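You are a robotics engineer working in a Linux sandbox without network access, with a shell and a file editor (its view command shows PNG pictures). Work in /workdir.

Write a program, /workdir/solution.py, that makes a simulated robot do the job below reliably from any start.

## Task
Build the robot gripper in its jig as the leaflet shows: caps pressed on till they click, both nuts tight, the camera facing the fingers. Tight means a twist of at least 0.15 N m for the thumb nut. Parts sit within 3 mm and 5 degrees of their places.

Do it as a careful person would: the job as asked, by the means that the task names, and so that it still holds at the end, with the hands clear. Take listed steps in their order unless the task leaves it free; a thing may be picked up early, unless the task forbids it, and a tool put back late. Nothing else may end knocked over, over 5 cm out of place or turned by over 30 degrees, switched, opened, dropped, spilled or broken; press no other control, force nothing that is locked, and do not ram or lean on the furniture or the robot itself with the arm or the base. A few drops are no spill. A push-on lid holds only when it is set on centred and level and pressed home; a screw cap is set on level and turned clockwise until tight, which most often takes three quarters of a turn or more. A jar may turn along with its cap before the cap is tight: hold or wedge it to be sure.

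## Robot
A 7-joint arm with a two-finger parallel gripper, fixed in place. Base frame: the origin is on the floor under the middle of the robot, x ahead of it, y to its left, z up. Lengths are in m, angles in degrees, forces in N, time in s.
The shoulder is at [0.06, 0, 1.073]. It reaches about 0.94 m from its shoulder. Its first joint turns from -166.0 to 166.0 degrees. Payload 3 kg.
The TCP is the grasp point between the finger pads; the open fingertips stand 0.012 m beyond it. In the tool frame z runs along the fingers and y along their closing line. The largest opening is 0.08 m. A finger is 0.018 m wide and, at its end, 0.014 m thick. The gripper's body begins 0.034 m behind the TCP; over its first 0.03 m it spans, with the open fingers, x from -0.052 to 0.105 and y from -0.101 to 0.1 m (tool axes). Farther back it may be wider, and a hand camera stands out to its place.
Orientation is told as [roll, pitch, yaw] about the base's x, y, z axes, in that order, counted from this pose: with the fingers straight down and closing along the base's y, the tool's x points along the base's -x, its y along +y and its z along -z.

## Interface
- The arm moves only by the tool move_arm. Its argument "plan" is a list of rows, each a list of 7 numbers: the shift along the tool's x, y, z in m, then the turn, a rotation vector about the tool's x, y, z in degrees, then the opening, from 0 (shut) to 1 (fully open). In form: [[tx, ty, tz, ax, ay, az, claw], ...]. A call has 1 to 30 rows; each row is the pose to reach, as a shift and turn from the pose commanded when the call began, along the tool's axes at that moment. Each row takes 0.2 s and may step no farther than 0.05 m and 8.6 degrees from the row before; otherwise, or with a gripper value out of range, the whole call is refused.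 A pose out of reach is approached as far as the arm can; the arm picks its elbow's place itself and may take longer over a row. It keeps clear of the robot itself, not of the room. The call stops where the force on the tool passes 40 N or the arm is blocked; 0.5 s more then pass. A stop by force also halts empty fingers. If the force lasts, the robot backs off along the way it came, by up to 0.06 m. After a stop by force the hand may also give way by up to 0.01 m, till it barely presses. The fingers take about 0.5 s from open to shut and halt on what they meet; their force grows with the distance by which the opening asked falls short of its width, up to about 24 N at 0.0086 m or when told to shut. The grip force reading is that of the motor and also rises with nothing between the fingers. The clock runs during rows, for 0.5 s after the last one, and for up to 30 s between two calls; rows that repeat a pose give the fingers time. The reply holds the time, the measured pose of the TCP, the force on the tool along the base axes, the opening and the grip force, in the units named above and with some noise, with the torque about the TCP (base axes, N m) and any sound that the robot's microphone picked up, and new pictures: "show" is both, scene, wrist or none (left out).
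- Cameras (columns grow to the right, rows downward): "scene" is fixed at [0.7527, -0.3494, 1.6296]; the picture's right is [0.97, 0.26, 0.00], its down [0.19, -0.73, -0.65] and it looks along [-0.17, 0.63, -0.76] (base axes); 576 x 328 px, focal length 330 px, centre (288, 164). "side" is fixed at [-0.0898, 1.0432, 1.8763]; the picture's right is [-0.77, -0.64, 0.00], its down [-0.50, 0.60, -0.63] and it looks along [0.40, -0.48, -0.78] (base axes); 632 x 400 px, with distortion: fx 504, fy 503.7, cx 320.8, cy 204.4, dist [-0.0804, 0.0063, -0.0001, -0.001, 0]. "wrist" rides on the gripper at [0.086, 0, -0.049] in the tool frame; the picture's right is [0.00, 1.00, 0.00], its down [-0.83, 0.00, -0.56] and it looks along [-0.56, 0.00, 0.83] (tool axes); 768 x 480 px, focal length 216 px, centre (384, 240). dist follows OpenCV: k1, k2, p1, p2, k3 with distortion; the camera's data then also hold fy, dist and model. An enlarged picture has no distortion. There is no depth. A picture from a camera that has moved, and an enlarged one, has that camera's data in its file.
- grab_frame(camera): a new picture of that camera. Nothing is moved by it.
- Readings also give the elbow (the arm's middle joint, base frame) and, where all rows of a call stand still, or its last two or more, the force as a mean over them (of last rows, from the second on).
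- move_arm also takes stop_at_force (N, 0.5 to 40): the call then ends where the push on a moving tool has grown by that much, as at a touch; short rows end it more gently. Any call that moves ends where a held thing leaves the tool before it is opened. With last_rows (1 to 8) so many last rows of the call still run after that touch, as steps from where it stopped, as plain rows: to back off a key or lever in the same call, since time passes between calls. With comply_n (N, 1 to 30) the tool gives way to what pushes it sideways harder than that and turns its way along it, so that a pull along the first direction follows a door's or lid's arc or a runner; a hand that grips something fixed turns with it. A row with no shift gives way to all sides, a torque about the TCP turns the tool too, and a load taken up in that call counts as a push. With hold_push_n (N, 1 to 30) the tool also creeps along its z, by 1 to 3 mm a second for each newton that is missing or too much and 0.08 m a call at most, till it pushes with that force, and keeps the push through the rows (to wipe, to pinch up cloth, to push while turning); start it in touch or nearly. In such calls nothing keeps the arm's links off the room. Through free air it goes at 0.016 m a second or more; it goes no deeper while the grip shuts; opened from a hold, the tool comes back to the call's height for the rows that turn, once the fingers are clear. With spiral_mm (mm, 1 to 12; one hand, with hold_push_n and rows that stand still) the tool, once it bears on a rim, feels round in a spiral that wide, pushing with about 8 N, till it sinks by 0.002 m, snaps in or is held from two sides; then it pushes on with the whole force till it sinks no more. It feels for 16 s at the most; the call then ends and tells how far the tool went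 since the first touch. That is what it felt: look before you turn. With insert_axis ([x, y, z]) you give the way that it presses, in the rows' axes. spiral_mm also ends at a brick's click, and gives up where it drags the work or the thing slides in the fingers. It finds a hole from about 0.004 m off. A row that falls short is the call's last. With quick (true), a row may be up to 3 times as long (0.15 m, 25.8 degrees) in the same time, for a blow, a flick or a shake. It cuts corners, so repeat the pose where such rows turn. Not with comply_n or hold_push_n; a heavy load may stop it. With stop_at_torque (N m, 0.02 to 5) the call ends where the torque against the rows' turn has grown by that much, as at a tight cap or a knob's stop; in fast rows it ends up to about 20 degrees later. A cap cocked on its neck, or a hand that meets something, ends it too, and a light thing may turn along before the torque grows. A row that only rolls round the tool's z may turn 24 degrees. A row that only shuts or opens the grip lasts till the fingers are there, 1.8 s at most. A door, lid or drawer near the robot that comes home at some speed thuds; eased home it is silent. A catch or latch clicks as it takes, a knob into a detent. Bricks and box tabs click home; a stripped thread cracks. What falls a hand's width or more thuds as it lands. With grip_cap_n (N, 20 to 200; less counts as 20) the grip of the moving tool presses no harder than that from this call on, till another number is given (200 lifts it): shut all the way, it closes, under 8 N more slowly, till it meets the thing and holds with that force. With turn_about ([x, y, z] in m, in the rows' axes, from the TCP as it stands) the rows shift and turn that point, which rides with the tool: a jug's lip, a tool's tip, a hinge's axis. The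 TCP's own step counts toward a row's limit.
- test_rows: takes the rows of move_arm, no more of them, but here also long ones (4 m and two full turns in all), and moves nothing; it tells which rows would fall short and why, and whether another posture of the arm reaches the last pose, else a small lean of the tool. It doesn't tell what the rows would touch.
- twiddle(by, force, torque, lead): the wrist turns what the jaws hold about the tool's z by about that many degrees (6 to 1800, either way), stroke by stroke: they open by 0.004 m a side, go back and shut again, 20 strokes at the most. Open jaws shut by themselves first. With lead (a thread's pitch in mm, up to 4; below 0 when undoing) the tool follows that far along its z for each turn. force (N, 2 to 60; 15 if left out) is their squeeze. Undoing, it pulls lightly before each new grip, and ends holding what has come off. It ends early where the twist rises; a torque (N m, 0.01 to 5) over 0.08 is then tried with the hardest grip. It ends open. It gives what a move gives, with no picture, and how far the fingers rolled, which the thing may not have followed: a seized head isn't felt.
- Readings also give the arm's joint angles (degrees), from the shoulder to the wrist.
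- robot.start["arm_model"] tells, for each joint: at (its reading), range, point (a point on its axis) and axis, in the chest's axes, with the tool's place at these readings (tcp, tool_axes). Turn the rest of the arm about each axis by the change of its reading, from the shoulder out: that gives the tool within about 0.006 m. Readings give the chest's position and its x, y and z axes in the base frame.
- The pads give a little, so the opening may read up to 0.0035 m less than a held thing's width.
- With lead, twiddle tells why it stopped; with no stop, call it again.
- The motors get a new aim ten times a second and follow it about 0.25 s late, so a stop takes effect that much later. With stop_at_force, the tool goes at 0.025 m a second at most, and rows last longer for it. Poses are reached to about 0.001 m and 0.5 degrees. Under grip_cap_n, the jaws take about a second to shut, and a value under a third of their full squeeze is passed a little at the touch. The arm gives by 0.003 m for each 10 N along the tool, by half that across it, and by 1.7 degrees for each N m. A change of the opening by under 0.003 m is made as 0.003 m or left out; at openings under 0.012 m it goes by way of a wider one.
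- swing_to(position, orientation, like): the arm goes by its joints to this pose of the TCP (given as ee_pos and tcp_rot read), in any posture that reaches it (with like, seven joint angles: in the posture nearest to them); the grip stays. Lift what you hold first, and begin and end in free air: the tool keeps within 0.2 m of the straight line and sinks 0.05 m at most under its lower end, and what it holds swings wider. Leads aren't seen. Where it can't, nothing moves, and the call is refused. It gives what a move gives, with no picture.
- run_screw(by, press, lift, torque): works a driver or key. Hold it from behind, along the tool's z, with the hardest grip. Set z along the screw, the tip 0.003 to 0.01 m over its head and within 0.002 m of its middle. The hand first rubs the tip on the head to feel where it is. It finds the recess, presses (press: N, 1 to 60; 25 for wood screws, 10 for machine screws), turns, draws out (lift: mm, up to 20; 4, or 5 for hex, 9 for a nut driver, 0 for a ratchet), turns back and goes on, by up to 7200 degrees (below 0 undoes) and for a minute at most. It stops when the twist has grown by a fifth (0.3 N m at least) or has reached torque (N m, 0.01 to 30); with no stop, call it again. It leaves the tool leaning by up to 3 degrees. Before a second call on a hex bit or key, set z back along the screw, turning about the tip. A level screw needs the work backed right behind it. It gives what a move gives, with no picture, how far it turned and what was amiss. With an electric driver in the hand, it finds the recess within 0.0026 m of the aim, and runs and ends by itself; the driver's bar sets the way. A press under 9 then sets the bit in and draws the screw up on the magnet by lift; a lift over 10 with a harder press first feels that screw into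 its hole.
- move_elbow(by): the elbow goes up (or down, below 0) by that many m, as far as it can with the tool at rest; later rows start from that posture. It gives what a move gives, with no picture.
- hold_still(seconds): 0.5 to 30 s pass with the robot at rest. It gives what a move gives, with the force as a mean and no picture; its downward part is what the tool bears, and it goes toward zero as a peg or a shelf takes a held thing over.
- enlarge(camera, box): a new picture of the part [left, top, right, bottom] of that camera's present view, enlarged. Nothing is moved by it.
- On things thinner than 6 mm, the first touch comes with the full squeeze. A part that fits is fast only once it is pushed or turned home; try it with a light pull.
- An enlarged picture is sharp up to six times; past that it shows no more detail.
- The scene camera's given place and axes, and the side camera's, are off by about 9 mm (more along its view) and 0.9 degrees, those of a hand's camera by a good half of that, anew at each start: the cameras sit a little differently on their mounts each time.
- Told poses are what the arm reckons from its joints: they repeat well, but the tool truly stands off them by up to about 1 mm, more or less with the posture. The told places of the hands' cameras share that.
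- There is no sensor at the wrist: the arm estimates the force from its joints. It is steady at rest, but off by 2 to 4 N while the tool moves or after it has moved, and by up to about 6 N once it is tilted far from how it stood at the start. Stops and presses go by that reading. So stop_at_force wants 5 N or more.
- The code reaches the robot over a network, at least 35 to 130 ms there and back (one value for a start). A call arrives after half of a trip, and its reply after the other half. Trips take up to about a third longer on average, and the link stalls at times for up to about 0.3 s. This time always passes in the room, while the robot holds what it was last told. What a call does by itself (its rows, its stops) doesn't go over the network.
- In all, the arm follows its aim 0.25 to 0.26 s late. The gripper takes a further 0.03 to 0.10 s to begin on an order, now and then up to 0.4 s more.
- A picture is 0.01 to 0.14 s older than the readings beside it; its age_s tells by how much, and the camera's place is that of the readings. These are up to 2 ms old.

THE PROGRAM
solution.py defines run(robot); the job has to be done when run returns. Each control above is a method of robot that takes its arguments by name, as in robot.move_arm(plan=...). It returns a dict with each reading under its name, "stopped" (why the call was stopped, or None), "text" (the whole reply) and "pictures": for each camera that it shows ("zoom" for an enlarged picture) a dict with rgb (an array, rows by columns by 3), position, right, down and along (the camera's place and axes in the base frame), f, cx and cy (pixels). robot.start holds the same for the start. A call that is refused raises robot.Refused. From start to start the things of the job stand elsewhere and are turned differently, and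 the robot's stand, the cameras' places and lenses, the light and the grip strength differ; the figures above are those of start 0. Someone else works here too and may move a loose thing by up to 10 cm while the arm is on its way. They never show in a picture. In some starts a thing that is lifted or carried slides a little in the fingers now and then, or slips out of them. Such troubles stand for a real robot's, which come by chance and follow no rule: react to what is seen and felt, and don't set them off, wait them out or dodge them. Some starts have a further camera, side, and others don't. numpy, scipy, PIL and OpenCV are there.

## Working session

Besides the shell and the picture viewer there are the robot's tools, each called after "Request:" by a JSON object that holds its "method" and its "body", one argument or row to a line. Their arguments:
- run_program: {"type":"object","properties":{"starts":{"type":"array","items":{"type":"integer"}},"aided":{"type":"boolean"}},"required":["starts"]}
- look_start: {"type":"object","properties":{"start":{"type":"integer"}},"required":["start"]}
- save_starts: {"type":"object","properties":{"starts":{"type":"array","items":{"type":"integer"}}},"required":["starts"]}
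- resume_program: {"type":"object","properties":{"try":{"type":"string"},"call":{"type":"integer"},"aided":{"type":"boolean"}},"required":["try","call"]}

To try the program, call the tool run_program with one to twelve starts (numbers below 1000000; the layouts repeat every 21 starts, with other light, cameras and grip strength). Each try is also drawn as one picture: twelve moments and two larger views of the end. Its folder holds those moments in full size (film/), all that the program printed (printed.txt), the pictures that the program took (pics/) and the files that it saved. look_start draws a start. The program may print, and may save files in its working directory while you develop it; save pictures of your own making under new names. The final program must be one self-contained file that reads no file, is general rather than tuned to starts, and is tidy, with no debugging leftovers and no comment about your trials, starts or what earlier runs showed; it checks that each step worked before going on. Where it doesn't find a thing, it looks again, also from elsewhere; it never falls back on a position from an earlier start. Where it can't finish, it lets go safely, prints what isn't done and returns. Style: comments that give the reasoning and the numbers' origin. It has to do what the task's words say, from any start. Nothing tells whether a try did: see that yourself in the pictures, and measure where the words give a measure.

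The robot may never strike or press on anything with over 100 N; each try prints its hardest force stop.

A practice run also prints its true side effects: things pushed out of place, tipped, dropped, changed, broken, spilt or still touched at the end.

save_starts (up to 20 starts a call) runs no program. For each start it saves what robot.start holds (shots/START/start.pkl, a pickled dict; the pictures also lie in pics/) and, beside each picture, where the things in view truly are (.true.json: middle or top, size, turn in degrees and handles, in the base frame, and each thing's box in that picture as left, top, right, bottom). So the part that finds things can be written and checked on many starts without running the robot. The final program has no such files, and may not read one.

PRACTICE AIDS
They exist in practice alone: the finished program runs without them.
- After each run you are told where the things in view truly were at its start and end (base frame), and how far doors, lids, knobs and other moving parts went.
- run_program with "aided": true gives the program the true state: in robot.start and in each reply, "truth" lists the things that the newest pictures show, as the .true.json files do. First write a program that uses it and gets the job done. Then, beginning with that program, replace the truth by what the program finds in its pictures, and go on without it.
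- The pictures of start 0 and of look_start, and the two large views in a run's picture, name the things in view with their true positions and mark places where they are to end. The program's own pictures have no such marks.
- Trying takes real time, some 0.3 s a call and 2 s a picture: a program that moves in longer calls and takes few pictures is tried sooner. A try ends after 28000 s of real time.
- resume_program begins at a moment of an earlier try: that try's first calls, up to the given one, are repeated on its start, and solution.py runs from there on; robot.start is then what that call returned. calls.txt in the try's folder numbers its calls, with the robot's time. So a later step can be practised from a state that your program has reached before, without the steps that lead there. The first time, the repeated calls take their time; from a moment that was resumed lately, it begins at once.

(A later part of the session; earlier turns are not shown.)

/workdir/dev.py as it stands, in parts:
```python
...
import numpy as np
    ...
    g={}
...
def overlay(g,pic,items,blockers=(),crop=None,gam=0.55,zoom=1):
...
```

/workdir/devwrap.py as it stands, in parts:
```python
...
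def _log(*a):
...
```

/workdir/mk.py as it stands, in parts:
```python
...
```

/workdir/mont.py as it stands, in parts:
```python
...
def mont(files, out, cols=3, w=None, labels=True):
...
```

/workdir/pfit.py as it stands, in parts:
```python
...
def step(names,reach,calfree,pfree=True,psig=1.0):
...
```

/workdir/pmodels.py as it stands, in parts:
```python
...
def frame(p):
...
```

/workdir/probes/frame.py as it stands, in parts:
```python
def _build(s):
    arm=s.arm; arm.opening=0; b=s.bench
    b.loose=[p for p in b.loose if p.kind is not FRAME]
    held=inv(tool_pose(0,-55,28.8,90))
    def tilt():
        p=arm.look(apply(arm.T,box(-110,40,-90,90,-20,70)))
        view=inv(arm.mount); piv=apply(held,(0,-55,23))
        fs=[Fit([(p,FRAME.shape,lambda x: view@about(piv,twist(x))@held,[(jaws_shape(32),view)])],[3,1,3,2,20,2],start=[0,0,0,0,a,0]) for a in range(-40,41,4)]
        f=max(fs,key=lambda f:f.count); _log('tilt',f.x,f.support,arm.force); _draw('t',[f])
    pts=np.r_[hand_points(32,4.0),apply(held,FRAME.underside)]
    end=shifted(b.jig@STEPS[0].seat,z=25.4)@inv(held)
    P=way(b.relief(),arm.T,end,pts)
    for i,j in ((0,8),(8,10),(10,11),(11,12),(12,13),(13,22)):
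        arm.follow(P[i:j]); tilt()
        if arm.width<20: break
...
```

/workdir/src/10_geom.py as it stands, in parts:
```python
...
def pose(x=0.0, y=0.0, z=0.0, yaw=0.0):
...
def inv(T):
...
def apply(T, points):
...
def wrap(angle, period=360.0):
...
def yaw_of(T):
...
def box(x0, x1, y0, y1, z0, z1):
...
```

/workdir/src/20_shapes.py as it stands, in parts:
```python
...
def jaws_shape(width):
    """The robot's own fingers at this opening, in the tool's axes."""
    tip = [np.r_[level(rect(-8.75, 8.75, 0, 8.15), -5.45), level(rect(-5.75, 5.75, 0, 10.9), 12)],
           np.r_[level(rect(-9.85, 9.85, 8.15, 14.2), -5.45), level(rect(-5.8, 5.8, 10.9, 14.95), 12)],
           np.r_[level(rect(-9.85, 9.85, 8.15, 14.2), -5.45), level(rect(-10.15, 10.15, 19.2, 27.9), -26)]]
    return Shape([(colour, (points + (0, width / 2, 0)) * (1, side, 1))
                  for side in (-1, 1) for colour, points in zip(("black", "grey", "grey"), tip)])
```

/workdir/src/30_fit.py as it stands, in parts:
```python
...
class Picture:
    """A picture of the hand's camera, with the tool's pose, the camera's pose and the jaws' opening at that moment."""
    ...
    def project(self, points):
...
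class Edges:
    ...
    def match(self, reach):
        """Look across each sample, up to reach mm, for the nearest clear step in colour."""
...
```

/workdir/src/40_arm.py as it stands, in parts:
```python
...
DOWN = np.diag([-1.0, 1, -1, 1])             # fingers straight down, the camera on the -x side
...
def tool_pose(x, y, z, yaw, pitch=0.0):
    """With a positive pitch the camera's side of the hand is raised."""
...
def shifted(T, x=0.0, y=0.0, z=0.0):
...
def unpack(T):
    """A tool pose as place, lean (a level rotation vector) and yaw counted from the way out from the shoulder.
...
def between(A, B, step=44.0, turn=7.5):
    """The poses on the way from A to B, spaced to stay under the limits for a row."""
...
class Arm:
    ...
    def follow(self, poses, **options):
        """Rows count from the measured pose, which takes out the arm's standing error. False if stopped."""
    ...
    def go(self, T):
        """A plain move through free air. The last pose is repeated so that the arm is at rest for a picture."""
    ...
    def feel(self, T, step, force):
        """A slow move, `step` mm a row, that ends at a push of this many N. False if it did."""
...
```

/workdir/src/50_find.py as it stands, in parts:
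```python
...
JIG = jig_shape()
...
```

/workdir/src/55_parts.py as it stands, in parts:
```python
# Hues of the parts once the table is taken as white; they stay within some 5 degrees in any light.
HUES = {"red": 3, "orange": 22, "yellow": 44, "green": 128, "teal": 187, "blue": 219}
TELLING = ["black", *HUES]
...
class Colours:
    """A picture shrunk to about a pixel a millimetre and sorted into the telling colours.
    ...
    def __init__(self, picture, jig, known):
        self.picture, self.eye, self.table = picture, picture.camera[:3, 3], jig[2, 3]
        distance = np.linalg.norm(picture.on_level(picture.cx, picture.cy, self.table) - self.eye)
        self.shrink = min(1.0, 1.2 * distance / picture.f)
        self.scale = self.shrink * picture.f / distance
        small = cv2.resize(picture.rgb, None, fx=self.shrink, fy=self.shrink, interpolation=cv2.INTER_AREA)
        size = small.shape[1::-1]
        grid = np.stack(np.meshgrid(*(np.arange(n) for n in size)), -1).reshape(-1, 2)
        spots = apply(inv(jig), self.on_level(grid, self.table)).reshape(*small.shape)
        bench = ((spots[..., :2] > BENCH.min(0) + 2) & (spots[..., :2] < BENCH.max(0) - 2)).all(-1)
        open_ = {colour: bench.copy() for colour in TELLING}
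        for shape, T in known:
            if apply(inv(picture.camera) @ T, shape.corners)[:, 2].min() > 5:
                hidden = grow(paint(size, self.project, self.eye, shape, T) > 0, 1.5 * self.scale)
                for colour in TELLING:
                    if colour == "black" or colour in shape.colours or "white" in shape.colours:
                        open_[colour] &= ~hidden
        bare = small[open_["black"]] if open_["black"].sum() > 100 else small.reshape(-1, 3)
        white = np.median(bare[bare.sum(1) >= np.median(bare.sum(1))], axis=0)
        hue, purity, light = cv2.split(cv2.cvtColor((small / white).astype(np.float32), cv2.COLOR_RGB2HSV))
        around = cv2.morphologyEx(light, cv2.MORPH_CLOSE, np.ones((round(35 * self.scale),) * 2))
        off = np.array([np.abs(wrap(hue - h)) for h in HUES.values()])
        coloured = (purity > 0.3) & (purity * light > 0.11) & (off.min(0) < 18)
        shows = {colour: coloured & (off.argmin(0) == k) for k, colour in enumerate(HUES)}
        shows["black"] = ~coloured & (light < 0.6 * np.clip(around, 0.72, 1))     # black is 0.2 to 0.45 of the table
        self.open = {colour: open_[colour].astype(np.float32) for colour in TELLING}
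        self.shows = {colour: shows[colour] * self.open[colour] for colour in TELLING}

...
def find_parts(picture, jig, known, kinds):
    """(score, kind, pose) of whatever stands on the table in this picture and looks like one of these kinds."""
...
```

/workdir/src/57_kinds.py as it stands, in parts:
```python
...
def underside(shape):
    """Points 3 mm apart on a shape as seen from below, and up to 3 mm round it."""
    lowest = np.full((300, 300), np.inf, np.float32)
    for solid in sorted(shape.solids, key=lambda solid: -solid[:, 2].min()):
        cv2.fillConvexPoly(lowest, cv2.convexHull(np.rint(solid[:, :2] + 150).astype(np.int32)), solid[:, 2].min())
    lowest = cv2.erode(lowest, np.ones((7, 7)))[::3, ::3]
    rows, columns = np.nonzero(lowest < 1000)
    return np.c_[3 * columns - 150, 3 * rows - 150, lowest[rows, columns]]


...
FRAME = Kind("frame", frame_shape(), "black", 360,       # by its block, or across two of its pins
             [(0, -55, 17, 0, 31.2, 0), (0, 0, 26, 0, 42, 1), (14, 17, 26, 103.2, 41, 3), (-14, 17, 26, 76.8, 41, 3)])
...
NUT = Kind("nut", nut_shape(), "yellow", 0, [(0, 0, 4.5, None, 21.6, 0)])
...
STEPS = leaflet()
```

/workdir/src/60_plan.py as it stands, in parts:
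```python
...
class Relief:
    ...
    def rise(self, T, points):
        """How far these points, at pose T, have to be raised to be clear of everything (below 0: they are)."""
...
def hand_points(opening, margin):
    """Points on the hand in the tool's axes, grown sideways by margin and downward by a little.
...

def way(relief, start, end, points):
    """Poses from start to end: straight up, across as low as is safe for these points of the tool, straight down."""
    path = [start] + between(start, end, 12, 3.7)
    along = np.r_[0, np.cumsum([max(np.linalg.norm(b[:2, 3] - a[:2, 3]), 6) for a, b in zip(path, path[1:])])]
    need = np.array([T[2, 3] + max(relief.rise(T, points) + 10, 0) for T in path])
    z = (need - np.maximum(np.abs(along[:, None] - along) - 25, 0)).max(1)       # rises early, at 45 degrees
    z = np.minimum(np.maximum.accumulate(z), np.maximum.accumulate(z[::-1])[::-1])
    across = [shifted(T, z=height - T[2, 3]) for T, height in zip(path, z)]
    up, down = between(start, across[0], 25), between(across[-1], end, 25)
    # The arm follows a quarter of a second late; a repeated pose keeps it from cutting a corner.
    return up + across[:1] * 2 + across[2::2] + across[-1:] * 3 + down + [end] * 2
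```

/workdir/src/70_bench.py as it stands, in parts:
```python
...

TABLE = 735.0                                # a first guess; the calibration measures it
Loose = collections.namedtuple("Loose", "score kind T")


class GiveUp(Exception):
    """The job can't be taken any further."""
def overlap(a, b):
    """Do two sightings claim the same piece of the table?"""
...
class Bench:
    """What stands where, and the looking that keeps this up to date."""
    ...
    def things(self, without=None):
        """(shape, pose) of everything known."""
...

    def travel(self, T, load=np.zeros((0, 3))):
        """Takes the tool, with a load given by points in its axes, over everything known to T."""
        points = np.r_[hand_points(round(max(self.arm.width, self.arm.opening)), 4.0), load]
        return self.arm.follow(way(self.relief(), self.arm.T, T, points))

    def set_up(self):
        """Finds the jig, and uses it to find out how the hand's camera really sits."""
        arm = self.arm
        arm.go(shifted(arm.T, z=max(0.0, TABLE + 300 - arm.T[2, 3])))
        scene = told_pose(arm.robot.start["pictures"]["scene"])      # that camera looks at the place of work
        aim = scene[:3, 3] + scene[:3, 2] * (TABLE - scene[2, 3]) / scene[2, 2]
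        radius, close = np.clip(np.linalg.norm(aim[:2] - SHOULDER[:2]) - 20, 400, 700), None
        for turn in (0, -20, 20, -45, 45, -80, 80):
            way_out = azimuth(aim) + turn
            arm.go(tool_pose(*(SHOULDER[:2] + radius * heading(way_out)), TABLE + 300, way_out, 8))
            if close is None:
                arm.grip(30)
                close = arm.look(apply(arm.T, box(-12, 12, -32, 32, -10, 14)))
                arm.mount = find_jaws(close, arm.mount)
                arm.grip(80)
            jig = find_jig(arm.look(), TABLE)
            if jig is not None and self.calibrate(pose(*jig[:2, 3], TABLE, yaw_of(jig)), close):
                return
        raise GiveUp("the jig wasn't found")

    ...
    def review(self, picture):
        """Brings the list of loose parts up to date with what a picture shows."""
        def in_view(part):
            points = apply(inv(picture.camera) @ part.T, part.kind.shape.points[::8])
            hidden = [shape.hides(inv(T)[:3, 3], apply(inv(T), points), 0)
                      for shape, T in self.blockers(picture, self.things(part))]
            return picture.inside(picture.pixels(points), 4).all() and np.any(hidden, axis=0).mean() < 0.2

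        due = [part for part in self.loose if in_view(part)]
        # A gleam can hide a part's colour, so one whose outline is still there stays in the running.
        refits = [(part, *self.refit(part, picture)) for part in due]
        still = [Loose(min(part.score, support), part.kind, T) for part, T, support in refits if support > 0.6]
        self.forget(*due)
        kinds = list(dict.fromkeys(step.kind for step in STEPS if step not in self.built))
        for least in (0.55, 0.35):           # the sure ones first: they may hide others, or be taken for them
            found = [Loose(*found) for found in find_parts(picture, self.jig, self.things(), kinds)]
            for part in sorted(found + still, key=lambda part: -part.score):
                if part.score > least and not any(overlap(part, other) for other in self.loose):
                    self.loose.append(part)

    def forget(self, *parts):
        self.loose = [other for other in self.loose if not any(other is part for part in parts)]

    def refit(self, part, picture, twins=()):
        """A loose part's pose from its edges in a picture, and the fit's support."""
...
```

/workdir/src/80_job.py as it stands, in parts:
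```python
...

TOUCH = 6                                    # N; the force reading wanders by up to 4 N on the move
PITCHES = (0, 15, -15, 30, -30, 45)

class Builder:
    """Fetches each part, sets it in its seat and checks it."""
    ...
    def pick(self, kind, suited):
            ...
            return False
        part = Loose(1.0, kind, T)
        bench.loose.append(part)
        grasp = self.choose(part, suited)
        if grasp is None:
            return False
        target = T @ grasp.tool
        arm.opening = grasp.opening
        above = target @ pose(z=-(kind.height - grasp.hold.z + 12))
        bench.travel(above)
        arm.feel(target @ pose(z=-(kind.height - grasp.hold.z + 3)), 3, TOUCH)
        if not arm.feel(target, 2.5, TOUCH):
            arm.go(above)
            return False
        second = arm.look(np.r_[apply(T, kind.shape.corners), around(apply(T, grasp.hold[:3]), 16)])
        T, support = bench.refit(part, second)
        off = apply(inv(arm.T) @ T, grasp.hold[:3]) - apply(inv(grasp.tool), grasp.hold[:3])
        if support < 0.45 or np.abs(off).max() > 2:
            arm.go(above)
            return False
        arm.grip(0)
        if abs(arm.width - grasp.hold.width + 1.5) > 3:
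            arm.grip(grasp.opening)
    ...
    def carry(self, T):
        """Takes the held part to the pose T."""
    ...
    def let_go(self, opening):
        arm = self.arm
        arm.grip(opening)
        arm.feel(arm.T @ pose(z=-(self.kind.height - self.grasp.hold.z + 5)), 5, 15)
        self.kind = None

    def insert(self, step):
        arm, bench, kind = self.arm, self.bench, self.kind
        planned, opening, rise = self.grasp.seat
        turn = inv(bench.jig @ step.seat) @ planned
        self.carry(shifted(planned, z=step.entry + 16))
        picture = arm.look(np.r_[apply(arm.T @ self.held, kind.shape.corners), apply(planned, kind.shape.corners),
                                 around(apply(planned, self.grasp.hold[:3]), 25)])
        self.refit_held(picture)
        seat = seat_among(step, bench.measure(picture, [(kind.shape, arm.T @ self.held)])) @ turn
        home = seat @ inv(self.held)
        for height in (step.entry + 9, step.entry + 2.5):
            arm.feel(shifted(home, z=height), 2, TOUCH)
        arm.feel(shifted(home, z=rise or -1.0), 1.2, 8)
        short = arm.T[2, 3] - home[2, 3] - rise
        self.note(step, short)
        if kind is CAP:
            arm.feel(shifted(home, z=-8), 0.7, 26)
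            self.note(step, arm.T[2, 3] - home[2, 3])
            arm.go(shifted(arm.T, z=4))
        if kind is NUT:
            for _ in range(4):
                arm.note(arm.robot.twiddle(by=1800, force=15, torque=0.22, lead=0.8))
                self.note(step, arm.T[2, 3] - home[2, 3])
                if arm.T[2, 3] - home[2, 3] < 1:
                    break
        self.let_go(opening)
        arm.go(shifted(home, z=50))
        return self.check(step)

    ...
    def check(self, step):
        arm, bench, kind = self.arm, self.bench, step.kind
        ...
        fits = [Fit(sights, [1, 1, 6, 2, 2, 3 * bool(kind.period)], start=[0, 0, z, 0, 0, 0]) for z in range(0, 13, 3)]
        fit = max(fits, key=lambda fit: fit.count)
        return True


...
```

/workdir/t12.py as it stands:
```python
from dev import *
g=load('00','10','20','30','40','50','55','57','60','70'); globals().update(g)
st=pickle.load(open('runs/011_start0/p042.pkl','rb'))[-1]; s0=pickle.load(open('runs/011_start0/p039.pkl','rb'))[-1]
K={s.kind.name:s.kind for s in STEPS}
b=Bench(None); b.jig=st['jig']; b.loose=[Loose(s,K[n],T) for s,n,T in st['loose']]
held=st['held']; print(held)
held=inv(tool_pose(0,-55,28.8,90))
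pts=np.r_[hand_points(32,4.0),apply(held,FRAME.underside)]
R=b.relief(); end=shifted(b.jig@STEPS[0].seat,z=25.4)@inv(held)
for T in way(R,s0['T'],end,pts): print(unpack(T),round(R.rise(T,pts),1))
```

View /workdir/v/a.png

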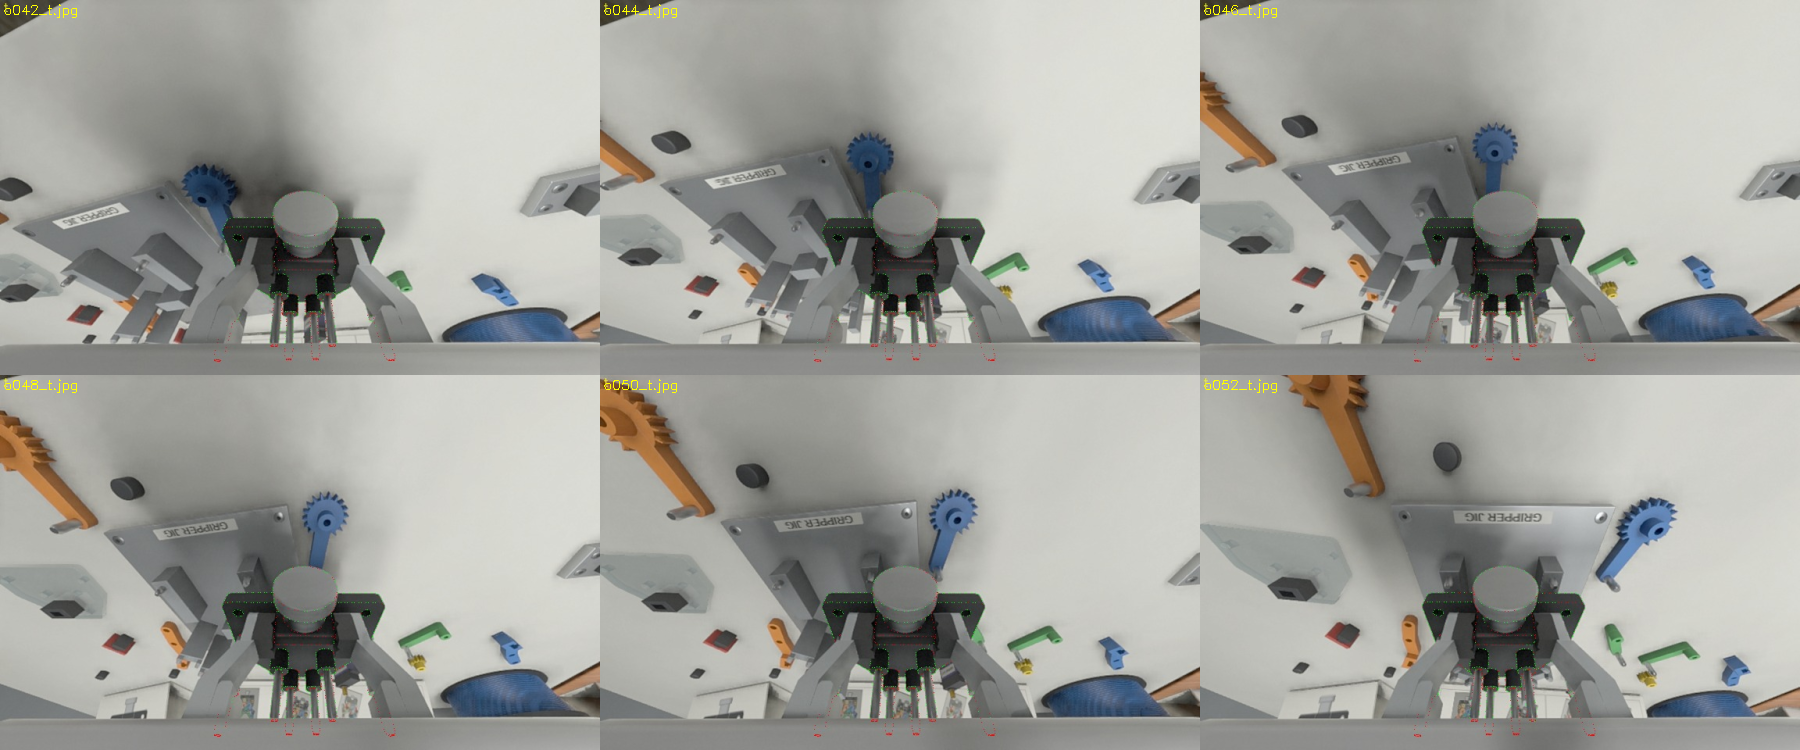

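```bash
cd /workdir; python - <<'E'
p='probes/frame.py'; s=open(p).read()
s=s.replace('''    for i,j in ((0,8),(8,10),(10,11),(11,12),(12,13),(13,22)):''','''    P=[shifted(T,z=25) for T in P]
    for i,j in ((0,22),):''')
open(p,'w').write(s)
E
python mk.py 99 011 40 p039 +probes/frame.py
```

```text
1533 lines
```

Request:
{"method": "resume_program", "body": {
  "try": "011_start0",
  "call": 40
}}

```text
start 0: the program ran to its end; ended at 92 s after 2 calls; force stops 0; side effects: gr frame is still touched; picture: runs/014_start0/film.png
truly, at the start (base frame, m): gripper frame middle [0.326, 0.527, 0.764], turned -72.0 degrees; servo middle [0.586, 0.575, 0.76], turned 7.0 degrees; pinion middle [0.504, 0.673, 0.744], turned -120.0 degrees; gear link middle [0.423, 0.38, 0.748], turned 31.0 degrees; guide link middle [0.457, 0.607, 0.748], turned -2.0 degrees; finger middle [0.394, 0.757, 0.743], turned -176.0 degrees; finger pad middle [0.734, 0.253, 0.745], turned 159.0 degrees; gear link middle [0.511, 0.177, 0.748], turned 47.0 degrees; guide link middle [0.496, 0.519, 0.748], turned 71.0 degrees; finger middle [0.7, 0.323, 0.743], turned -74.0 degrees; finger pad middle [0.774, 0.402, 0.745], turned 140.0 degrees; cover middle [0.668, 0.181, 0.745], turned -53.0 degrees; wrist camera middle [0.202, 0.664, 0.753], turned -116.0 degrees; pin cap middle [0.481, 0.23, 0.741], turned 2.0 degrees; pin cap middle [0.899, 0.234, 0.741], turned 32.0 degrees; pin cap middle [0.809, 0.344, 0.741], turned 49.0 degrees
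truly, at the end (base frame, m): gripper frame middle [0.535, 0.336, 0.846], turned -45.0 degrees; servo middle [0.586, 0.575, 0.76], turned 7.0 degrees; pinion middle [0.504, 0.673, 0.744], turned -120.0 degrees; gear link middle [0.423, 0.38, 0.748], turned 31.0 degrees; guide link middle [0.457, 0.607, 0.748], turned -2.0 degrees; finger middle [0.394, 0.757, 0.743], turned -176.0 degrees; finger pad middle [0.734, 0.253, 0.745], turned 159.0 degrees; gear link middle [0.511, 0.177, 0.748], turned 47.0 degrees; guide link middle [0.496, 0.519, 0.748], turned 71.0 degrees; finger middle [0.7, 0.323, 0.743], turned -74.0 degrees; finger pad middle [0.774, 0.402, 0.745], turned 140.0 degrees; cover middle [0.668, 0.181, 0.745], turned -53.0 degrees; wrist camera middle [0.202, 0.664, 0.753], turned -116.0 degrees; pin cap middle [0.481, 0.23, 0.741], turned 2.0 degrees; pin cap middle [0.899, 0.234, 0.741], turned 32.0 degrees; pin cap middle [0.809, 0.344, 0.741], turned 49.0 degrees
built 0 calls 42 real 6 s cpu 1
```

```bash
cd /workdir; cut -c1-220 runs/014_start0/log.txt
```

```text
[41 5]     move_arm 22  t92 [508.8 310.1 844.3] [ 0.1  0.2 44.7] F [-1.  -0.5 -1.7] w32.0 g25  
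[42 6]     look f=216
[42 6] tilt [-0.54 -0.08  0.28 -0.17  0.26  0.06] 0.6666666666666666 [-1.  -0.5 -1.7]
```

```bash
cd /workdir; sed -i 's/shifted(T,z=25)/shifted(T,z=0)/' probes/frame.py; python mk.py 99 011 40 p039 +probes/frame.py
```

```text
1533 lines
```

Request:
{"method": "resume_program", "body": {
  "try": "011_start0",
  "call": 40
}}

```text
start 0: the program ran to its end; ended at 92 s after 2 calls; force stops 0; side effects: gr frame is still touched; picture: runs/015_start0/film.png
truly, at the start (base frame, m): gripper frame middle [0.326, 0.527, 0.764], turned -72.0 degrees; servo middle [0.586, 0.575, 0.76], turned 7.0 degrees; pinion middle [0.504, 0.673, 0.744], turned -120.0 degrees; gear link middle [0.423, 0.38, 0.748], turned 31.0 degrees; guide link middle [0.457, 0.607, 0.748], turned -2.0 degrees; finger middle [0.394, 0.757, 0.743], turned -176.0 degrees; finger pad middle [0.734, 0.253, 0.745], turned 159.0 degrees; gear link middle [0.511, 0.177, 0.748], turned 47.0 degrees; guide link middle [0.496, 0.519, 0.748], turned 71.0 degrees; finger middle [0.7, 0.323, 0.743], turned -74.0 degrees; finger pad middle [0.774, 0.402, 0.745], turned 140.0 degrees; cover middle [0.668, 0.181, 0.745], turned -53.0 degrees; wrist camera middle [0.202, 0.664, 0.753], turned -116.0 degrees; pin cap middle [0.481, 0.23, 0.741], turned 2.0 degrees; pin cap middle [0.899, 0.234, 0.741], turned 32.0 degrees; pin cap middle [0.809, 0.344, 0.741], turned 49.0 degrees
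truly, at the end (base frame, m): gripper frame middle [0.535, 0.336, 0.819], turned -45.0 degrees; servo middle [0.586, 0.575, 0.76], turned 7.0 degrees; pinion middle [0.504, 0.673, 0.744], turned -120.0 degrees; gear link middle [0.423, 0.38, 0.748], turned 31.0 degrees; guide link middle [0.457, 0.607, 0.748], turned -2.0 degrees; finger middle [0.394, 0.757, 0.743], turned -176.0 degrees; finger pad middle [0.734, 0.253, 0.745], turned 159.0 degrees; gear link middle [0.511, 0.177, 0.748], turned 47.0 degrees; guide link middle [0.496, 0.519, 0.748], turned 71.0 degrees; finger middle [0.7, 0.323, 0.743], turned -74.0 degrees; finger pad middle [0.774, 0.402, 0.745], turned 140.0 degrees; cover middle [0.668, 0.181, 0.745], turned -53.0 degrees; wrist camera middle [0.202, 0.664, 0.753], turned -116.0 degrees; pin cap middle [0.481, 0.23, 0.741], turned 2.0 degrees; pin cap middle [0.899, 0.234, 0.741], turned 32.0 degrees; pin cap middle [0.809, 0.344, 0.741], turned 49.0 degrees
built 0 calls 42 real 7 s cpu 1
```

```bash
cd /workdir; cut -c1-220 runs/015_start0/log.txt
```

```text
[41 5]     move_arm 22  t92 [508.8 310.2 819.8] [ 0.2  0.  45. ] F [-1.1 -0.4 -2.1] w32.0 g25  
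[42 6]     look f=216
[42 7] tilt [-0.35  0.02  0.43 -0.1   3.07  0.14] 0.6807610993657506 [-1.1 -0.4 -2.1]
```

```bash
cd /workdir; cat >> t12.py <<'E'
print()
P=[s0['T']]+way(R,s0['T'],end,pts); V=np.array([np.r_[T[:3,3],yaw_of(T@DOWN)] for T in P])
load=apply(held,FRAME.underside)
for tau in (0.01,0.15,0.25,0.4):
    x=V[0].copy(); out=[]
    for t in np.arange(0,0.2*len(P),0.02):
        aim=np.array([np.interp(t/0.2,np.arange(len(P)),V[:,k]) for k in range(4)])
        x+=(aim-x)*(1-np.exp(-0.02/tau))
        if t>0.8: out.append((R.rise(tool_pose(*x),load),t,*x))
    out=np.array(out); print(tau,out[np.argsort(-out[:,0])[:3]].round(1).tolist())
E
python t12.py | tail -5
```

```text
0.01 [[-10.0, 1.7, 386.2, 426.0, 800.3, 29.8], [-10.0, 1.8, 387.9, 424.4, 800.3, 30.0], [-10.0, 1.8, 389.5, 422.8, 800.3, 30.2]]
0.15 [[-8.1, 2.4, 431.6, 383.2, 830.8, 35.4], [-8.4, 2.4, 433.3, 381.6, 831.0, 35.6], [-8.6, 2.5, 434.9, 380.0, 831.2, 35.8]]
0.25 [[-6.1, 2.5, 431.6, 383.2, 828.7, 35.4], [-6.4, 2.5, 433.3, 381.6, 829.0, 35.6], [-6.7, 2.6, 435.0, 380.0, 829.3, 35.8]]
0.4 [[-3.2, 2.7, 431.0, 383.8, 825.9, 35.3], [-3.6, 2.7, 432.6, 382.2, 826.2, 35.6], [-3.9, 2.7, 434.3, 380.6, 826.5, 35.8]]
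```

```bash
cd /workdir; cat > t11.py <<'E'
from dev import *
from mont import mont
g=load('00','10','20','30','40','50','55','57','60','70'); globals().update(g)
cal=pickle.load(open('cal.pkl','rb')); ims=[]
for run,(M,J) in list(cal.items())[1:]:
    i=int(run.split('start')[1].split('/')[0])
    if i not in (3,8,9): continue
    D=pickle.load(open(run,'rb')); xy={3:(258,-118),8:(328,-50),9:(224,-83)}[i]
    P=lambda n:[Picture(d,T,M,w) for d,T,w in D[n]]
    b=Bench(None); b.jig=J
    for k in (4,6):
        p=P('scan')[k]; part=Loose(1,NUT,J@pose(*xy))
        T,sup=b.refit(part,p); C=Colours(p,J,[(JIG,J)])
        print(i,k,sup,(inv(J)@T)[:3,3],C.match(NUT,T,0)[0],[round(s,2) for s,_,_ in find_parts(p,J,[(JIG,J)],[NUT])])
        u,v=p.project(apply(T,(0,0,7))).astype(int); im=overlay(g,p,[(NUT.shape,T)],zoom=6,gam=1); ims.append(im[6*v-150:6*v+150,6*u-150:6*u+150])
mont(ims,'v/a.png',6)
E
python t11.py
```

```text
3 4 0.46111111111111114 [ 257.65 -118.69   -0.06] 0.9881170018281535 [0.48, 0.7]
3 6 0.3763440860215054 [ 257.97 -118.05   -0.08] 0.3023255813953488 []
8 4 0.8388888888888889 [328.31 -49.63  -0.21] 0.9337078651685393 [0.29, 0.8, 0.21]
8 6 0.3448275862068966 [328.55 -50.05  -0.18] 0.9783783783783784 [0.34, 0.87]
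9 4 0.75 [223.6  -83.07  -0.13] 0.9938900203665988 [0.65]
9 6 0.3193717277486911 [224.42 -82.72  -0.08] 0.9987577639751553 [0.32]
```

View /workdir/v/a.png

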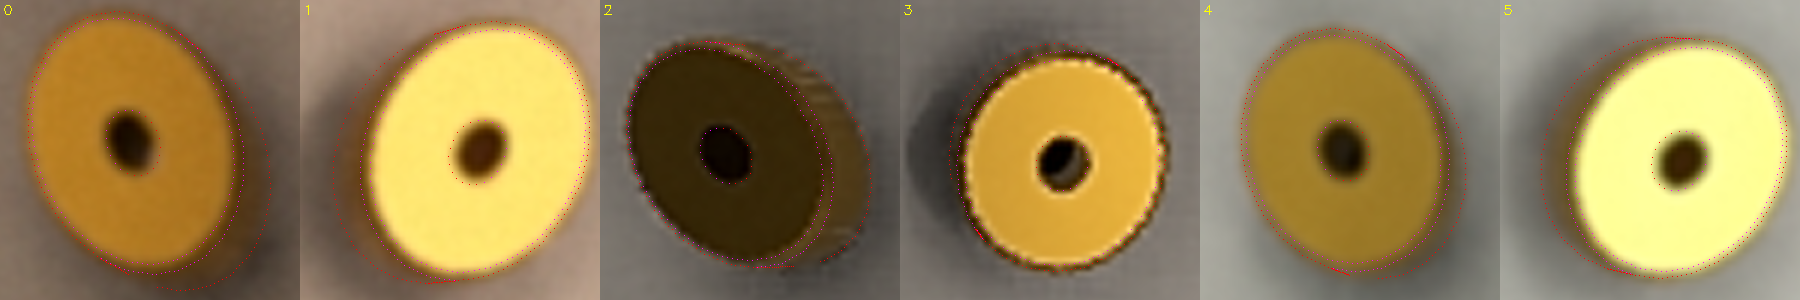

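```bash
cd /workdir; python - <<'E'
p='src/55_parts.py'; s=open(p).read()
s=s.replace('''# Hues of the parts once the table is taken as white; they stay within some 5 degrees in any light.
HUES = {"red": 3, "orange": 22, "yellow": 44, "green": 128, "teal": 187, "blue": 219}''','''# The parts' ranges of hue once the table is taken as white. Gleaming brass overexposes and so turns greenish.
HUES = {"red": (-15, 12.5), "orange": (12.5, 33), "yellow": (33, 85), "green": (110, 146), "teal": (169, 203),
        "blue": (203, 237)}''')
s=s.replace('''        off = np.array([np.abs(wrap(hue - h)) for h in HUES.values()])
        coloured = (purity > 0.3) & (purity * light > 0.11) & (off.min(0) < 18)
        shows = {colour: coloured & (off.argmin(0) == k) for k, colour in enumerate(HUES)}
        shows["black"] = ~coloured & (light < 0.6 * np.clip(around, 0.72, 1))     # black is 0.2 to 0.45 of the table
''','''        vivid = (purity > 0.3) & (purity * light > 0.11)
        shows = {colour: vivid & ((hue - low) % 360 < high - low) for colour, (low, high) in HUES.items()}
        dark = light < 0.6 * np.clip(around, 0.72, 1)    # black parts are 0.2 to 0.45 as bright as the table
        shows["black"] = dark & ~np.any(list(shows.values()), axis=0)
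''')
open(p,'w').write(s)
p='src/70_bench.py'; s=open(p).read()
a=s.index('        due = [part for part in self.loose if in_view(part)]'); b=s.index('    def forget(')
s=s[:a]+'''        def rated(score, kind, T):           # a part that is still where it was keeps its better score
            there = [part.score for part in due if part.kind is kind and np.abs(part.T - T).max() < 4
                     and abs(wrap(yaw_of(part.T) - yaw_of(T), kind.period or 1)) < 8]
            return Loose(max([score] + there) if score > 0.25 else score, kind, T)

        due = [part for part in self.loose if in_view(part)]
        self.forget(*due)
        kinds = list(dict.fromkeys(step.kind for step in STEPS if step not in self.built))
        for least in (0.55, 0.3):            # the sure ones first: they may hide others, or be taken for them
            found = [rated(*found) for found in find_parts(picture, self.jig, self.things(), kinds)]
            for part in sorted(found, key=lambda part: -part.score):
                if part.score > least and not any(overlap(part, other) for other in self.loose):
                    self.loose.append(part)

'''+s[b:]
a=s.index('    def travel('); b=s.index('    def set_up(')
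s=s[:a]+'''    def travel(self, T, load=None):
        """Takes the tool, and a load given by points in its axes, over everything known to T. False if stopped.

        On the move the arm strays by up to half a row's length, so it leaves and enters close quarters slowly,
        and its rows between them are no longer than its clearance.
        """
        arm, relief = self.arm, self.relief()
        points, clearance = hand_points(round(max(arm.width, arm.opening)), 8.0), 40.0
        if load is not None:
            points, clearance = np.r_[points, load], 20.0
        start, end = (shifted(U, z=max(relief.rise(U, points) + 12, 0)) for U in (arm.T, T))
        return arm.follow(between(arm.T, start, 6) + way(relief, start, end, points, clearance)) \\
            and (end[2, 3] == T[2, 3] or arm.feel(T, 4, TOUCH))

'''+s[b:]
s=s.replace('''TABLE = 735.0                                # a first guess; the calibration measures it
''','''TABLE = 735.0                                # a first guess; the calibration measures it
TOUCH = 6                                    # N; the force reading wanders by up to 4 N on the move
''')
open(p,'w').write(s)
p='src/60_plan.py'; s=open(p).read()
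a=s.index('def way(')
s=s[:a]+'''def way(relief, start, end, points, clearance):
    """Poses from start to end: straight up, across with this clearance under these points of the tool, and down."""
    path = [start] + between(start, end, clearance / 3, 2.5)
    along = np.r_[0, np.cumsum([max(np.linalg.norm(b[:2, 3] - a[:2, 3]), 4) for a, b in zip(path, path[1:])])]
    need = np.array([T[2, 3] + max(relief.rise(T, points) + clearance, 0) for T in path])
    if len(path) < 4:                        # hardly a move: the points' own margin covers it
        return between(start, end, clearance / 2) + [end] * 2
    z = (need - 0.5 * np.maximum(np.abs(along[:, None] - along) - 35, 0)).max(1)     # rises early and gently
    z = np.minimum(np.maximum.accumulate(z), np.maximum.accumulate(z[::-1])[::-1])
    across = [shifted(T, z=height - T[2, 3]) for T, height in zip(path, z)]
    up, down = between(start, across[0], clearance), between(across[-1], end, clearance / 2)
    # The arm follows a quarter of a second late; a repeated pose keeps it from cutting a corner.
    return up + across[:1] + across[3::3] + across[-1:] * 2 + down + [end] * 2


'''
open(p,'w').write(s)
p='src/57_kinds.py'; s=open(p).read()
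s=s.replace("and up to 3 mm round it","and up to 8 mm round it").replace("cv2.erode(lowest, np.ones((7, 7)))","cv2.erode(lowest, cv2.getStructuringElement(cv2.MORPH_ELLIPSE, (17, 17)))")
open(p,'w').write(s)
p='src/20_shapes.py'; s=open(p).read()
s=s.replace('''    """The robot's own fingers at this opening, in the tool's axes."""''','''    """The robot's own fingers at this opening and the body behind them, in the tool's axes."""''')
s=s.replace('''                  for side in (-1, 1) for colour, points in zip(("black", "grey", "grey"), tip)])''','''                  for side in (-1, 1) for colour, points in zip(("black", "grey", "grey"), tip)]
                 + [("grey", box(-20, 20, -100, 100, -60, -34.3))])''')
open(p,'w').write(s)
p='src/80_job.py'; s=open(p).read()
s=s.replace("TOUCH = 6                                    # N; the force reading wanders by up to 4 N on the move\n","")
s=s.replace('''        above = target @ pose(z=-(kind.height - grasp.hold.z + 12))
        bench.travel(above)
        arm.feel(target @ pose(z=-(kind.height - grasp.hold.z + 3)), 3, TOUCH)
        if not arm.feel(target, 2.5, TOUCH):
            arm.go(above)
            return False
''','''        if not (bench.travel(shifted(target, z=kind.height - grasp.hold.z + 3)) and arm.feel(target, 3, TOUCH)):
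            return False
''').replace("            arm.go(above)\n","")
s=s.replace('''        arm.feel(arm.T @ pose(z=-(self.kind.height - self.grasp.hold.z + 5)), 5, 15)
''','''        arm.feel(shifted(arm.T, z=self.kind.height - self.grasp.hold.z + 5), 4, 15)
''')
s=s.replace("        self.carry(shifted(planned, z=step.entry + 16))\n","        if not self.carry(shifted(planned, z=step.entry + 16)):\n            raise GiveUp('lost')\n")
s=s.replace("        arm.go(shifted(home, z=50))\n","        arm.follow(between(arm.T, shifted(home, z=50), 10) + [shifted(home, z=50)])\n")
s=s.replace("        fit = max(fits, key=lambda fit: fit.count)\n        return True","        fit = max(fits, key=lambda fit: fit.count)\n        if fit.support < 0.3: raise GiveUp('not seated')\n        return True")
open(p,'w').write(s)
E
export OMP_NUM_THREADS=1; (python t8.py 0 > /tmp/a & python t8.py 1 > /tmp/b; wait); cat /tmp/a /tmp/b | grep missing; python mk.py 99 011 32
```

```text
10 t 12.3 missing [] extra []
3 t 13.2 missing [] extra []
8 t 13.5 missing [] extra ['servo 0.34', 'servo 0.34']
12 t 10.8 missing [] extra []
4 t 11.4 missing [] extra []
9 t 11.0 missing [] extra []
1527 lines
```

Request:
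{"method": "resume_program", "body": {
  "try": "011_start0",
  "call": 32
}}

```text
start 0: the program ran to its end; ended at 86 s after 8 calls; force stops 0; side effects: none; picture: runs/016_start0/film.png
truly, at the start (base frame, m): gripper frame middle [0.326, 0.527, 0.764], turned -72.0 degrees; servo middle [0.586, 0.575, 0.76], turned 7.0 degrees; pinion middle [0.504, 0.673, 0.744], turned -120.0 degrees; gear link middle [0.423, 0.38, 0.748], turned 31.0 degrees; guide link middle [0.457, 0.607, 0.748], turned -2.0 degrees; finger middle [0.394, 0.757, 0.743], turned -176.0 degrees; finger pad middle [0.734, 0.253, 0.745], turned 159.0 degrees; gear link middle [0.511, 0.177, 0.748], turned 47.0 degrees; guide link middle [0.496, 0.519, 0.748], turned 71.0 degrees; finger middle [0.7, 0.323, 0.743], turned -74.0 degrees; finger pad middle [0.774, 0.402, 0.745], turned 140.0 degrees; cover middle [0.668, 0.181, 0.745], turned -53.0 degrees; wrist camera middle [0.202, 0.664, 0.753], turned -116.0 degrees; pin cap middle [0.481, 0.23, 0.741], turned 2.0 degrees; pin cap middle [0.899, 0.234, 0.741], turned 32.0 degrees; pin cap middle [0.809, 0.344, 0.741], turned 49.0 degrees
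truly, at the end (base frame, m): gripper frame middle [0.412, 0.39, 0.777], turned -9.0 degrees; servo middle [0.586, 0.575, 0.76], turned 7.0 degrees; pinion middle [0.504, 0.673, 0.744], turned -120.0 degrees; gear link middle [0.4, 0.359, 0.748], turned 24.0 degrees; guide link middle [0.457, 0.607, 0.748], turned -2.0 degrees; finger middle [0.394, 0.757, 0.743], turned -176.0 degrees; finger pad middle [0.734, 0.253, 0.745], turned 159.0 degrees; gear link middle [0.511, 0.177, 0.748], turned 47.0 degrees; guide link middle [0.496, 0.519, 0.748], turned 71.0 degrees; finger middle [0.7, 0.323, 0.743], turned -74.0 degrees; finger pad middle [0.774, 0.402, 0.745], turned 140.0 degrees; cover middle [0.668, 0.181, 0.745], turned -53.0 degrees; wrist camera middle [0.202, 0.664, 0.753], turned -116.0 degrees; pin cap middle [0.481, 0.23, 0.741], turned 2.0 degrees; pin cap middle [0.899, 0.234, 0.741], turned 32.0 degrees; pin cap middle [0.809, 0.344, 0.741], turned 49.0 degrees
Not done: lost
built 0 calls 40 real 51 s cpu 1
```

```bash
cd /workdir; cut -c1-220 runs/016_start0/log.txt | tail -12; cat > t12.py <<'E'
from dev import *
g=load('00','10','20','30','40','50','55','57','60','70'); globals().update(g)
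s0=pickle.load(open(sorted(glob.glob('runs/016_start0/p0*.pkl'))[-1],'rb'))[-1]
K={s.kind.name:s.kind for s in STEPS}
b=Bench(None); b.jig=s0['jig']; b.loose=[Loose(s,K[n],T) for s,n,T in s0['loose'] if n!='frame']
held=inv(tool_pose(0,-55,28.8,90))
class A: 
    T=s0['T']; width=32; opening=0
    def follow(s,P):
        for k,T in enumerate(P): print(k+1,unpack(T),round(b.relief().rise(T,apply(held,FRAME.underside)),1))
b.arm=A()
b.travel(shifted(b.jig@STEPS[0].seat,z=25.4)@inv(held),apply(held,FRAME.underside))
E
python t12.py
```

```text
[35 42] < refit frame 0.70 [343.41 532.52 734.35 -72.01] . () -> ([344.03 532.74 734.02 -72.  ], 0.90) cpu 0.0
[35 42]       fit sup 0.90 share 0.86 n 603 x [-0.01  0.66 -0.33  0.01] err [0.02 0.06 0.07 0.04]
[35 42] < choose frame 1.00 [344.03 532.74 734.02 -72.  ] . -> grasp(hold (0, -55, 17, 0, 31.2) tool [  0.  -55.   28.8  90. ] pitch 0 open 41.2 cost 0.7 seat (41.2, 0.0)) cpu 0.0
[36 43]     move_arm 10  t77 [291.5 515.5 807.6] [-0.1 -0.1 17.9] F [0.5 0.5 1.4] w40.8 g0  
[37 45]     move_arm 16 {'stop_at_force': 6} t81 [291.1 515.9 762.9] [-0.1  0.  18.3] F [ 0.4 -1.2  1.1] w40.8 g0  
[38 46]     look f=476
[38 46] < refit frame 1.00 [344.03 532.74 734.02 -72.  ] . -> ([343.7  532.56 734.3  -72.04], 0.91) cpu 0.0
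[38 46]       fit sup 0.91 share 0.81 n 568 x [ 0.06 -0.36  0.27 -0.04] err [0.02 0.07 0.05 0.04]
[39 47]     move_arm 1  t82 [291.  516.1 763.1] [ 0.3  0.3 18.4] F [ 0.5 -1.5  0.9] w32.0 g24  
[39 47] < pick frame . -> True cpu 0.3
[39 47] > insert frame
[40 51]     move_arm 22  t86 [479.8 336.8 843.3] [ 0.2 -0.1 41.1] F [-0.9  0.8 -0.2] w0.0 g14 STOP stopped in row 19: the held thing left the tool 
1 [291.1  515.9  767.08  -0.09  -0.03 -47.57] -3.6
2 [291.1  515.9  771.27  -0.09  -0.03 -47.57] -7.8
3 [291.1  515.9  775.45  -0.09  -0.03 -47.57] -12.0
4 [291.1  515.9  783.45  -0.09  -0.03 -47.57] -20.0
5 [291.1  515.9  783.45  -0.09  -0.03 -47.57] -20.0
6 [305.28 502.51 783.45  -0.09  -0.03 -43.95] -20.0
7 [319.46 489.13 786.14  -0.08  -0.03 -40.28] -22.7
8 [333.65 475.74 792.05  -0.08  -0.03 -36.58] -28.6
9 [347.83 462.35 801.8   -0.07  -0.02 -32.85] -38.4
10 [362.01 448.97 811.4   -0.06  -0.02 -29.09] -48.0
11 [376.19 435.58 821.15  -0.06  -0.02 -25.31] -48.1
12 [390.37 422.2  830.9   -0.05  -0.02 -21.51] -40.6
13 [404.55 408.81 840.65  -0.05  -0.02 -17.69] -50.3
14 [418.74 395.42 842.66  -0.04  -0.01 -13.86] -52.3
15 [432.92 382.04 842.66  -0.03  -0.01 -10.03] -20.0
16 [447.1  368.65 842.67  -0.03  -0.01  -6.21] -20.0
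17 [461.28 355.26 842.67  -0.02  -0.01  -2.39] -20.0
18 [475.46 341.88 842.67  -0.01  -0.     1.42] -20.0
19 [489.64 328.49 842.67  -0.01  -0.     5.2 ] -20.0
20 [503.83 315.11 842.66  -0.    -0.     8.96] -38.5
21 [508.55 310.64 842.66   0.    -0.    10.21] -38.5
22 [508.55 310.64 842.66   0.    -0.    10.21] -38.5
23 [508.55 310.64 835.16   0.    -0.    10.21] -31.0
24 [508.55 310.64 827.65   0.    -0.    10.21] -23.5
25 [508.55 310.64 820.15   0.    -0.    10.21] -16.0
26 [508.55 310.64 820.15   0.    -0.    10.21] -16.0
27 [508.55 310.64 820.15   0.    -0.    10.21] -16.0
```

View /workdir/runs/016_start0/film.png

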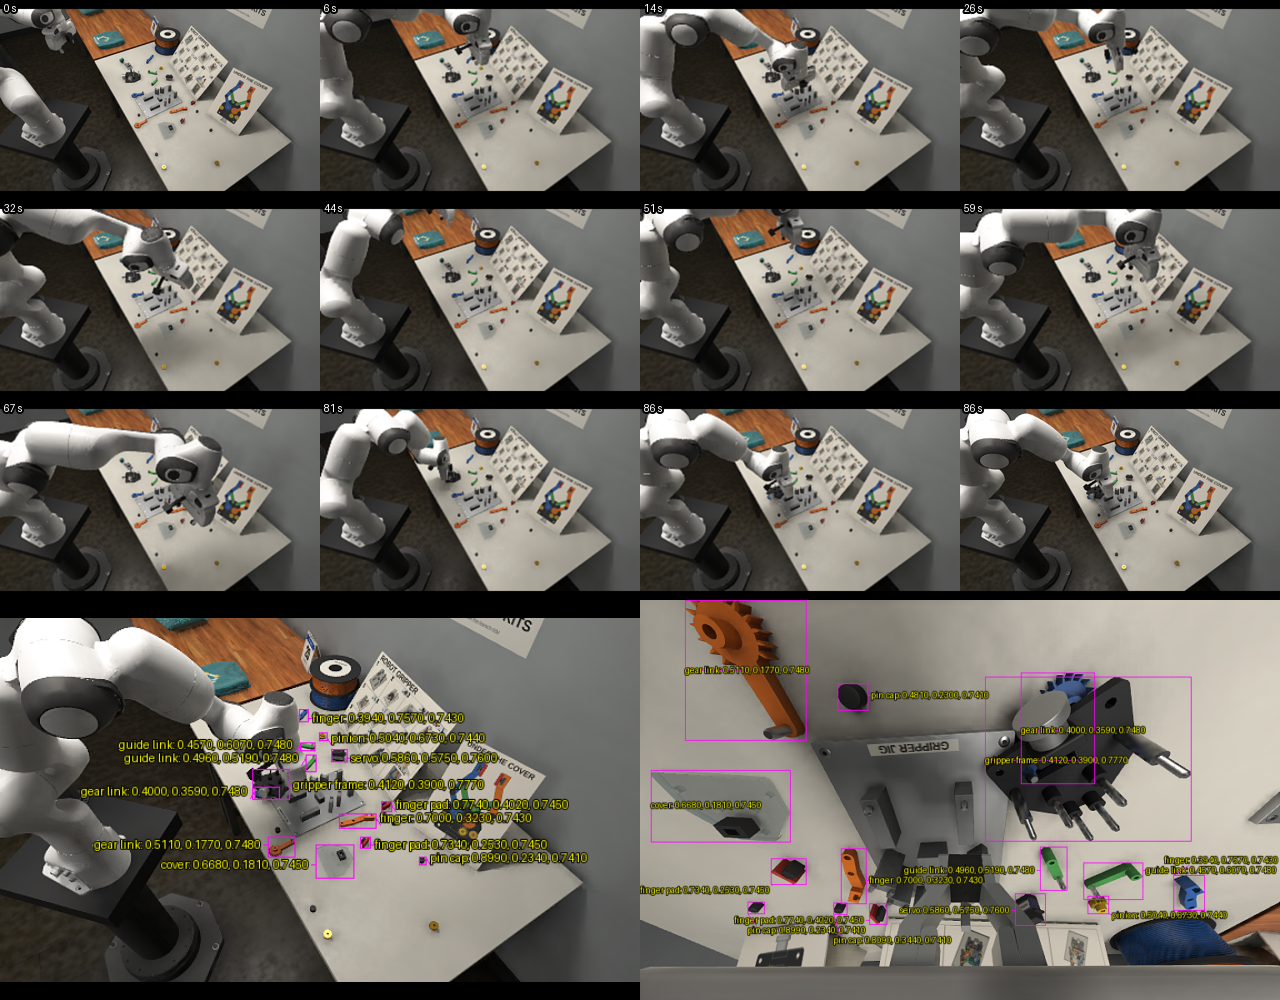

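```bash
cd /workdir; cat > probes/frame.py <<'E'
def _build(s):
    arm=s.arm; arm.opening=0; b=s.bench
    b.loose=[p for p in b.loose if p.kind is not FRAME]
    held=inv(tool_pose(0,-55,28.8,90))
    pts=np.r_[hand_points(32,8.0),apply(held,FRAME.underside)]
    end=shifted(b.jig@STEPS[0].seat,z=45.4)@inv(held)
    P=way(b.relief(),arm.T,end,pts,20)
    for T in P:
        t=arm.reply['clock']; arm.follow([T]); _log('J',np.array(arm.reply['joint angles']),np.array(arm.reply['elbow']),'%.2f'%(arm.reply['clock']-t),arm.T[:3,3]-T[:3,3],arm.reply['moment'])
    _log(arm.reply['text'])
Builder.build=_build
E
python mk.py 99 016 39 p038 +probes/frame.py
```

```text
1538 lines
```

Request:
{"method": "resume_program", "body": {
  "try": "016_start0",
  "call": 39
}}

```text
start 0: the program ran to its end; ended at 101 s after 23 calls; force stops 0; side effects: gr frame is still touched; picture: runs/017_start0/film.png
truly, at the start (base frame, m): gripper frame middle [0.326, 0.527, 0.764], turned -72.0 degrees; servo middle [0.586, 0.575, 0.76], turned 7.0 degrees; pinion middle [0.504, 0.673, 0.744], turned -120.0 degrees; gear link middle [0.423, 0.38, 0.748], turned 31.0 degrees; guide link middle [0.457, 0.607, 0.748], turned -2.0 degrees; finger middle [0.394, 0.757, 0.743], turned -176.0 degrees; finger pad middle [0.734, 0.253, 0.745], turned 159.0 degrees; gear link middle [0.511, 0.177, 0.748], turned 47.0 degrees; guide link middle [0.496, 0.519, 0.748], turned 71.0 degrees; finger middle [0.7, 0.323, 0.743], turned -74.0 degrees; finger pad middle [0.774, 0.402, 0.745], turned 140.0 degrees; cover middle [0.668, 0.181, 0.745], turned -53.0 degrees; wrist camera middle [0.202, 0.664, 0.753], turned -116.0 degrees; pin cap middle [0.481, 0.23,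 0.741], turned 2.0 degrees; pin cap middle [0.899, 0.234, 0.741], turned 32.0 degrees; pin cap middle [0.809, 0.344, 0.741], turned 49.0 degrees
truly, at the end (base frame, m): gripper frame middle [0.536, 0.336, 0.842], turned -46.0 degrees; servo middle [0.586, 0.575, 0.76], turned 7.0 degrees; pinion middle [0.504, 0.673, 0.744], turned -120.0 degrees; gear link middle [0.423, 0.38, 0.748], turned 31.0 degrees; guide link middle [0.457, 0.607, 0.748], turned -2.0 degrees; finger middle [0.394, 0.757, 0.743], turned -176.0 degrees; finger pad middle [0.734, 0.253, 0.745], turned 159.0 degrees; gear link middle [0.511, 0.177, 0.748], turned 47.0 degrees; guide link middle [0.496, 0.519, 0.748], turned 71.0 degrees; finger middle [0.7, 0.323, 0.743], turned -74.0 degrees; finger pad middle [0.774, 0.402, 0.745], turned 140.0 degrees; cover middle [0.668, 0.181, 0.745], turned -53.0 degrees; wrist camera middle [0.202, 0.664, 0.753], turned -116.0 degrees; pin cap middle [0.481, 0.23, 0.741], turned 2.0 degrees; pin cap middle [0.899, 0.234, 0.741], turned 32.0 degrees; pin cap middle [0.809, 0.344, 0.741], turned 49.0 degrees
built 0 calls 62 real 32 s cpu 1
```

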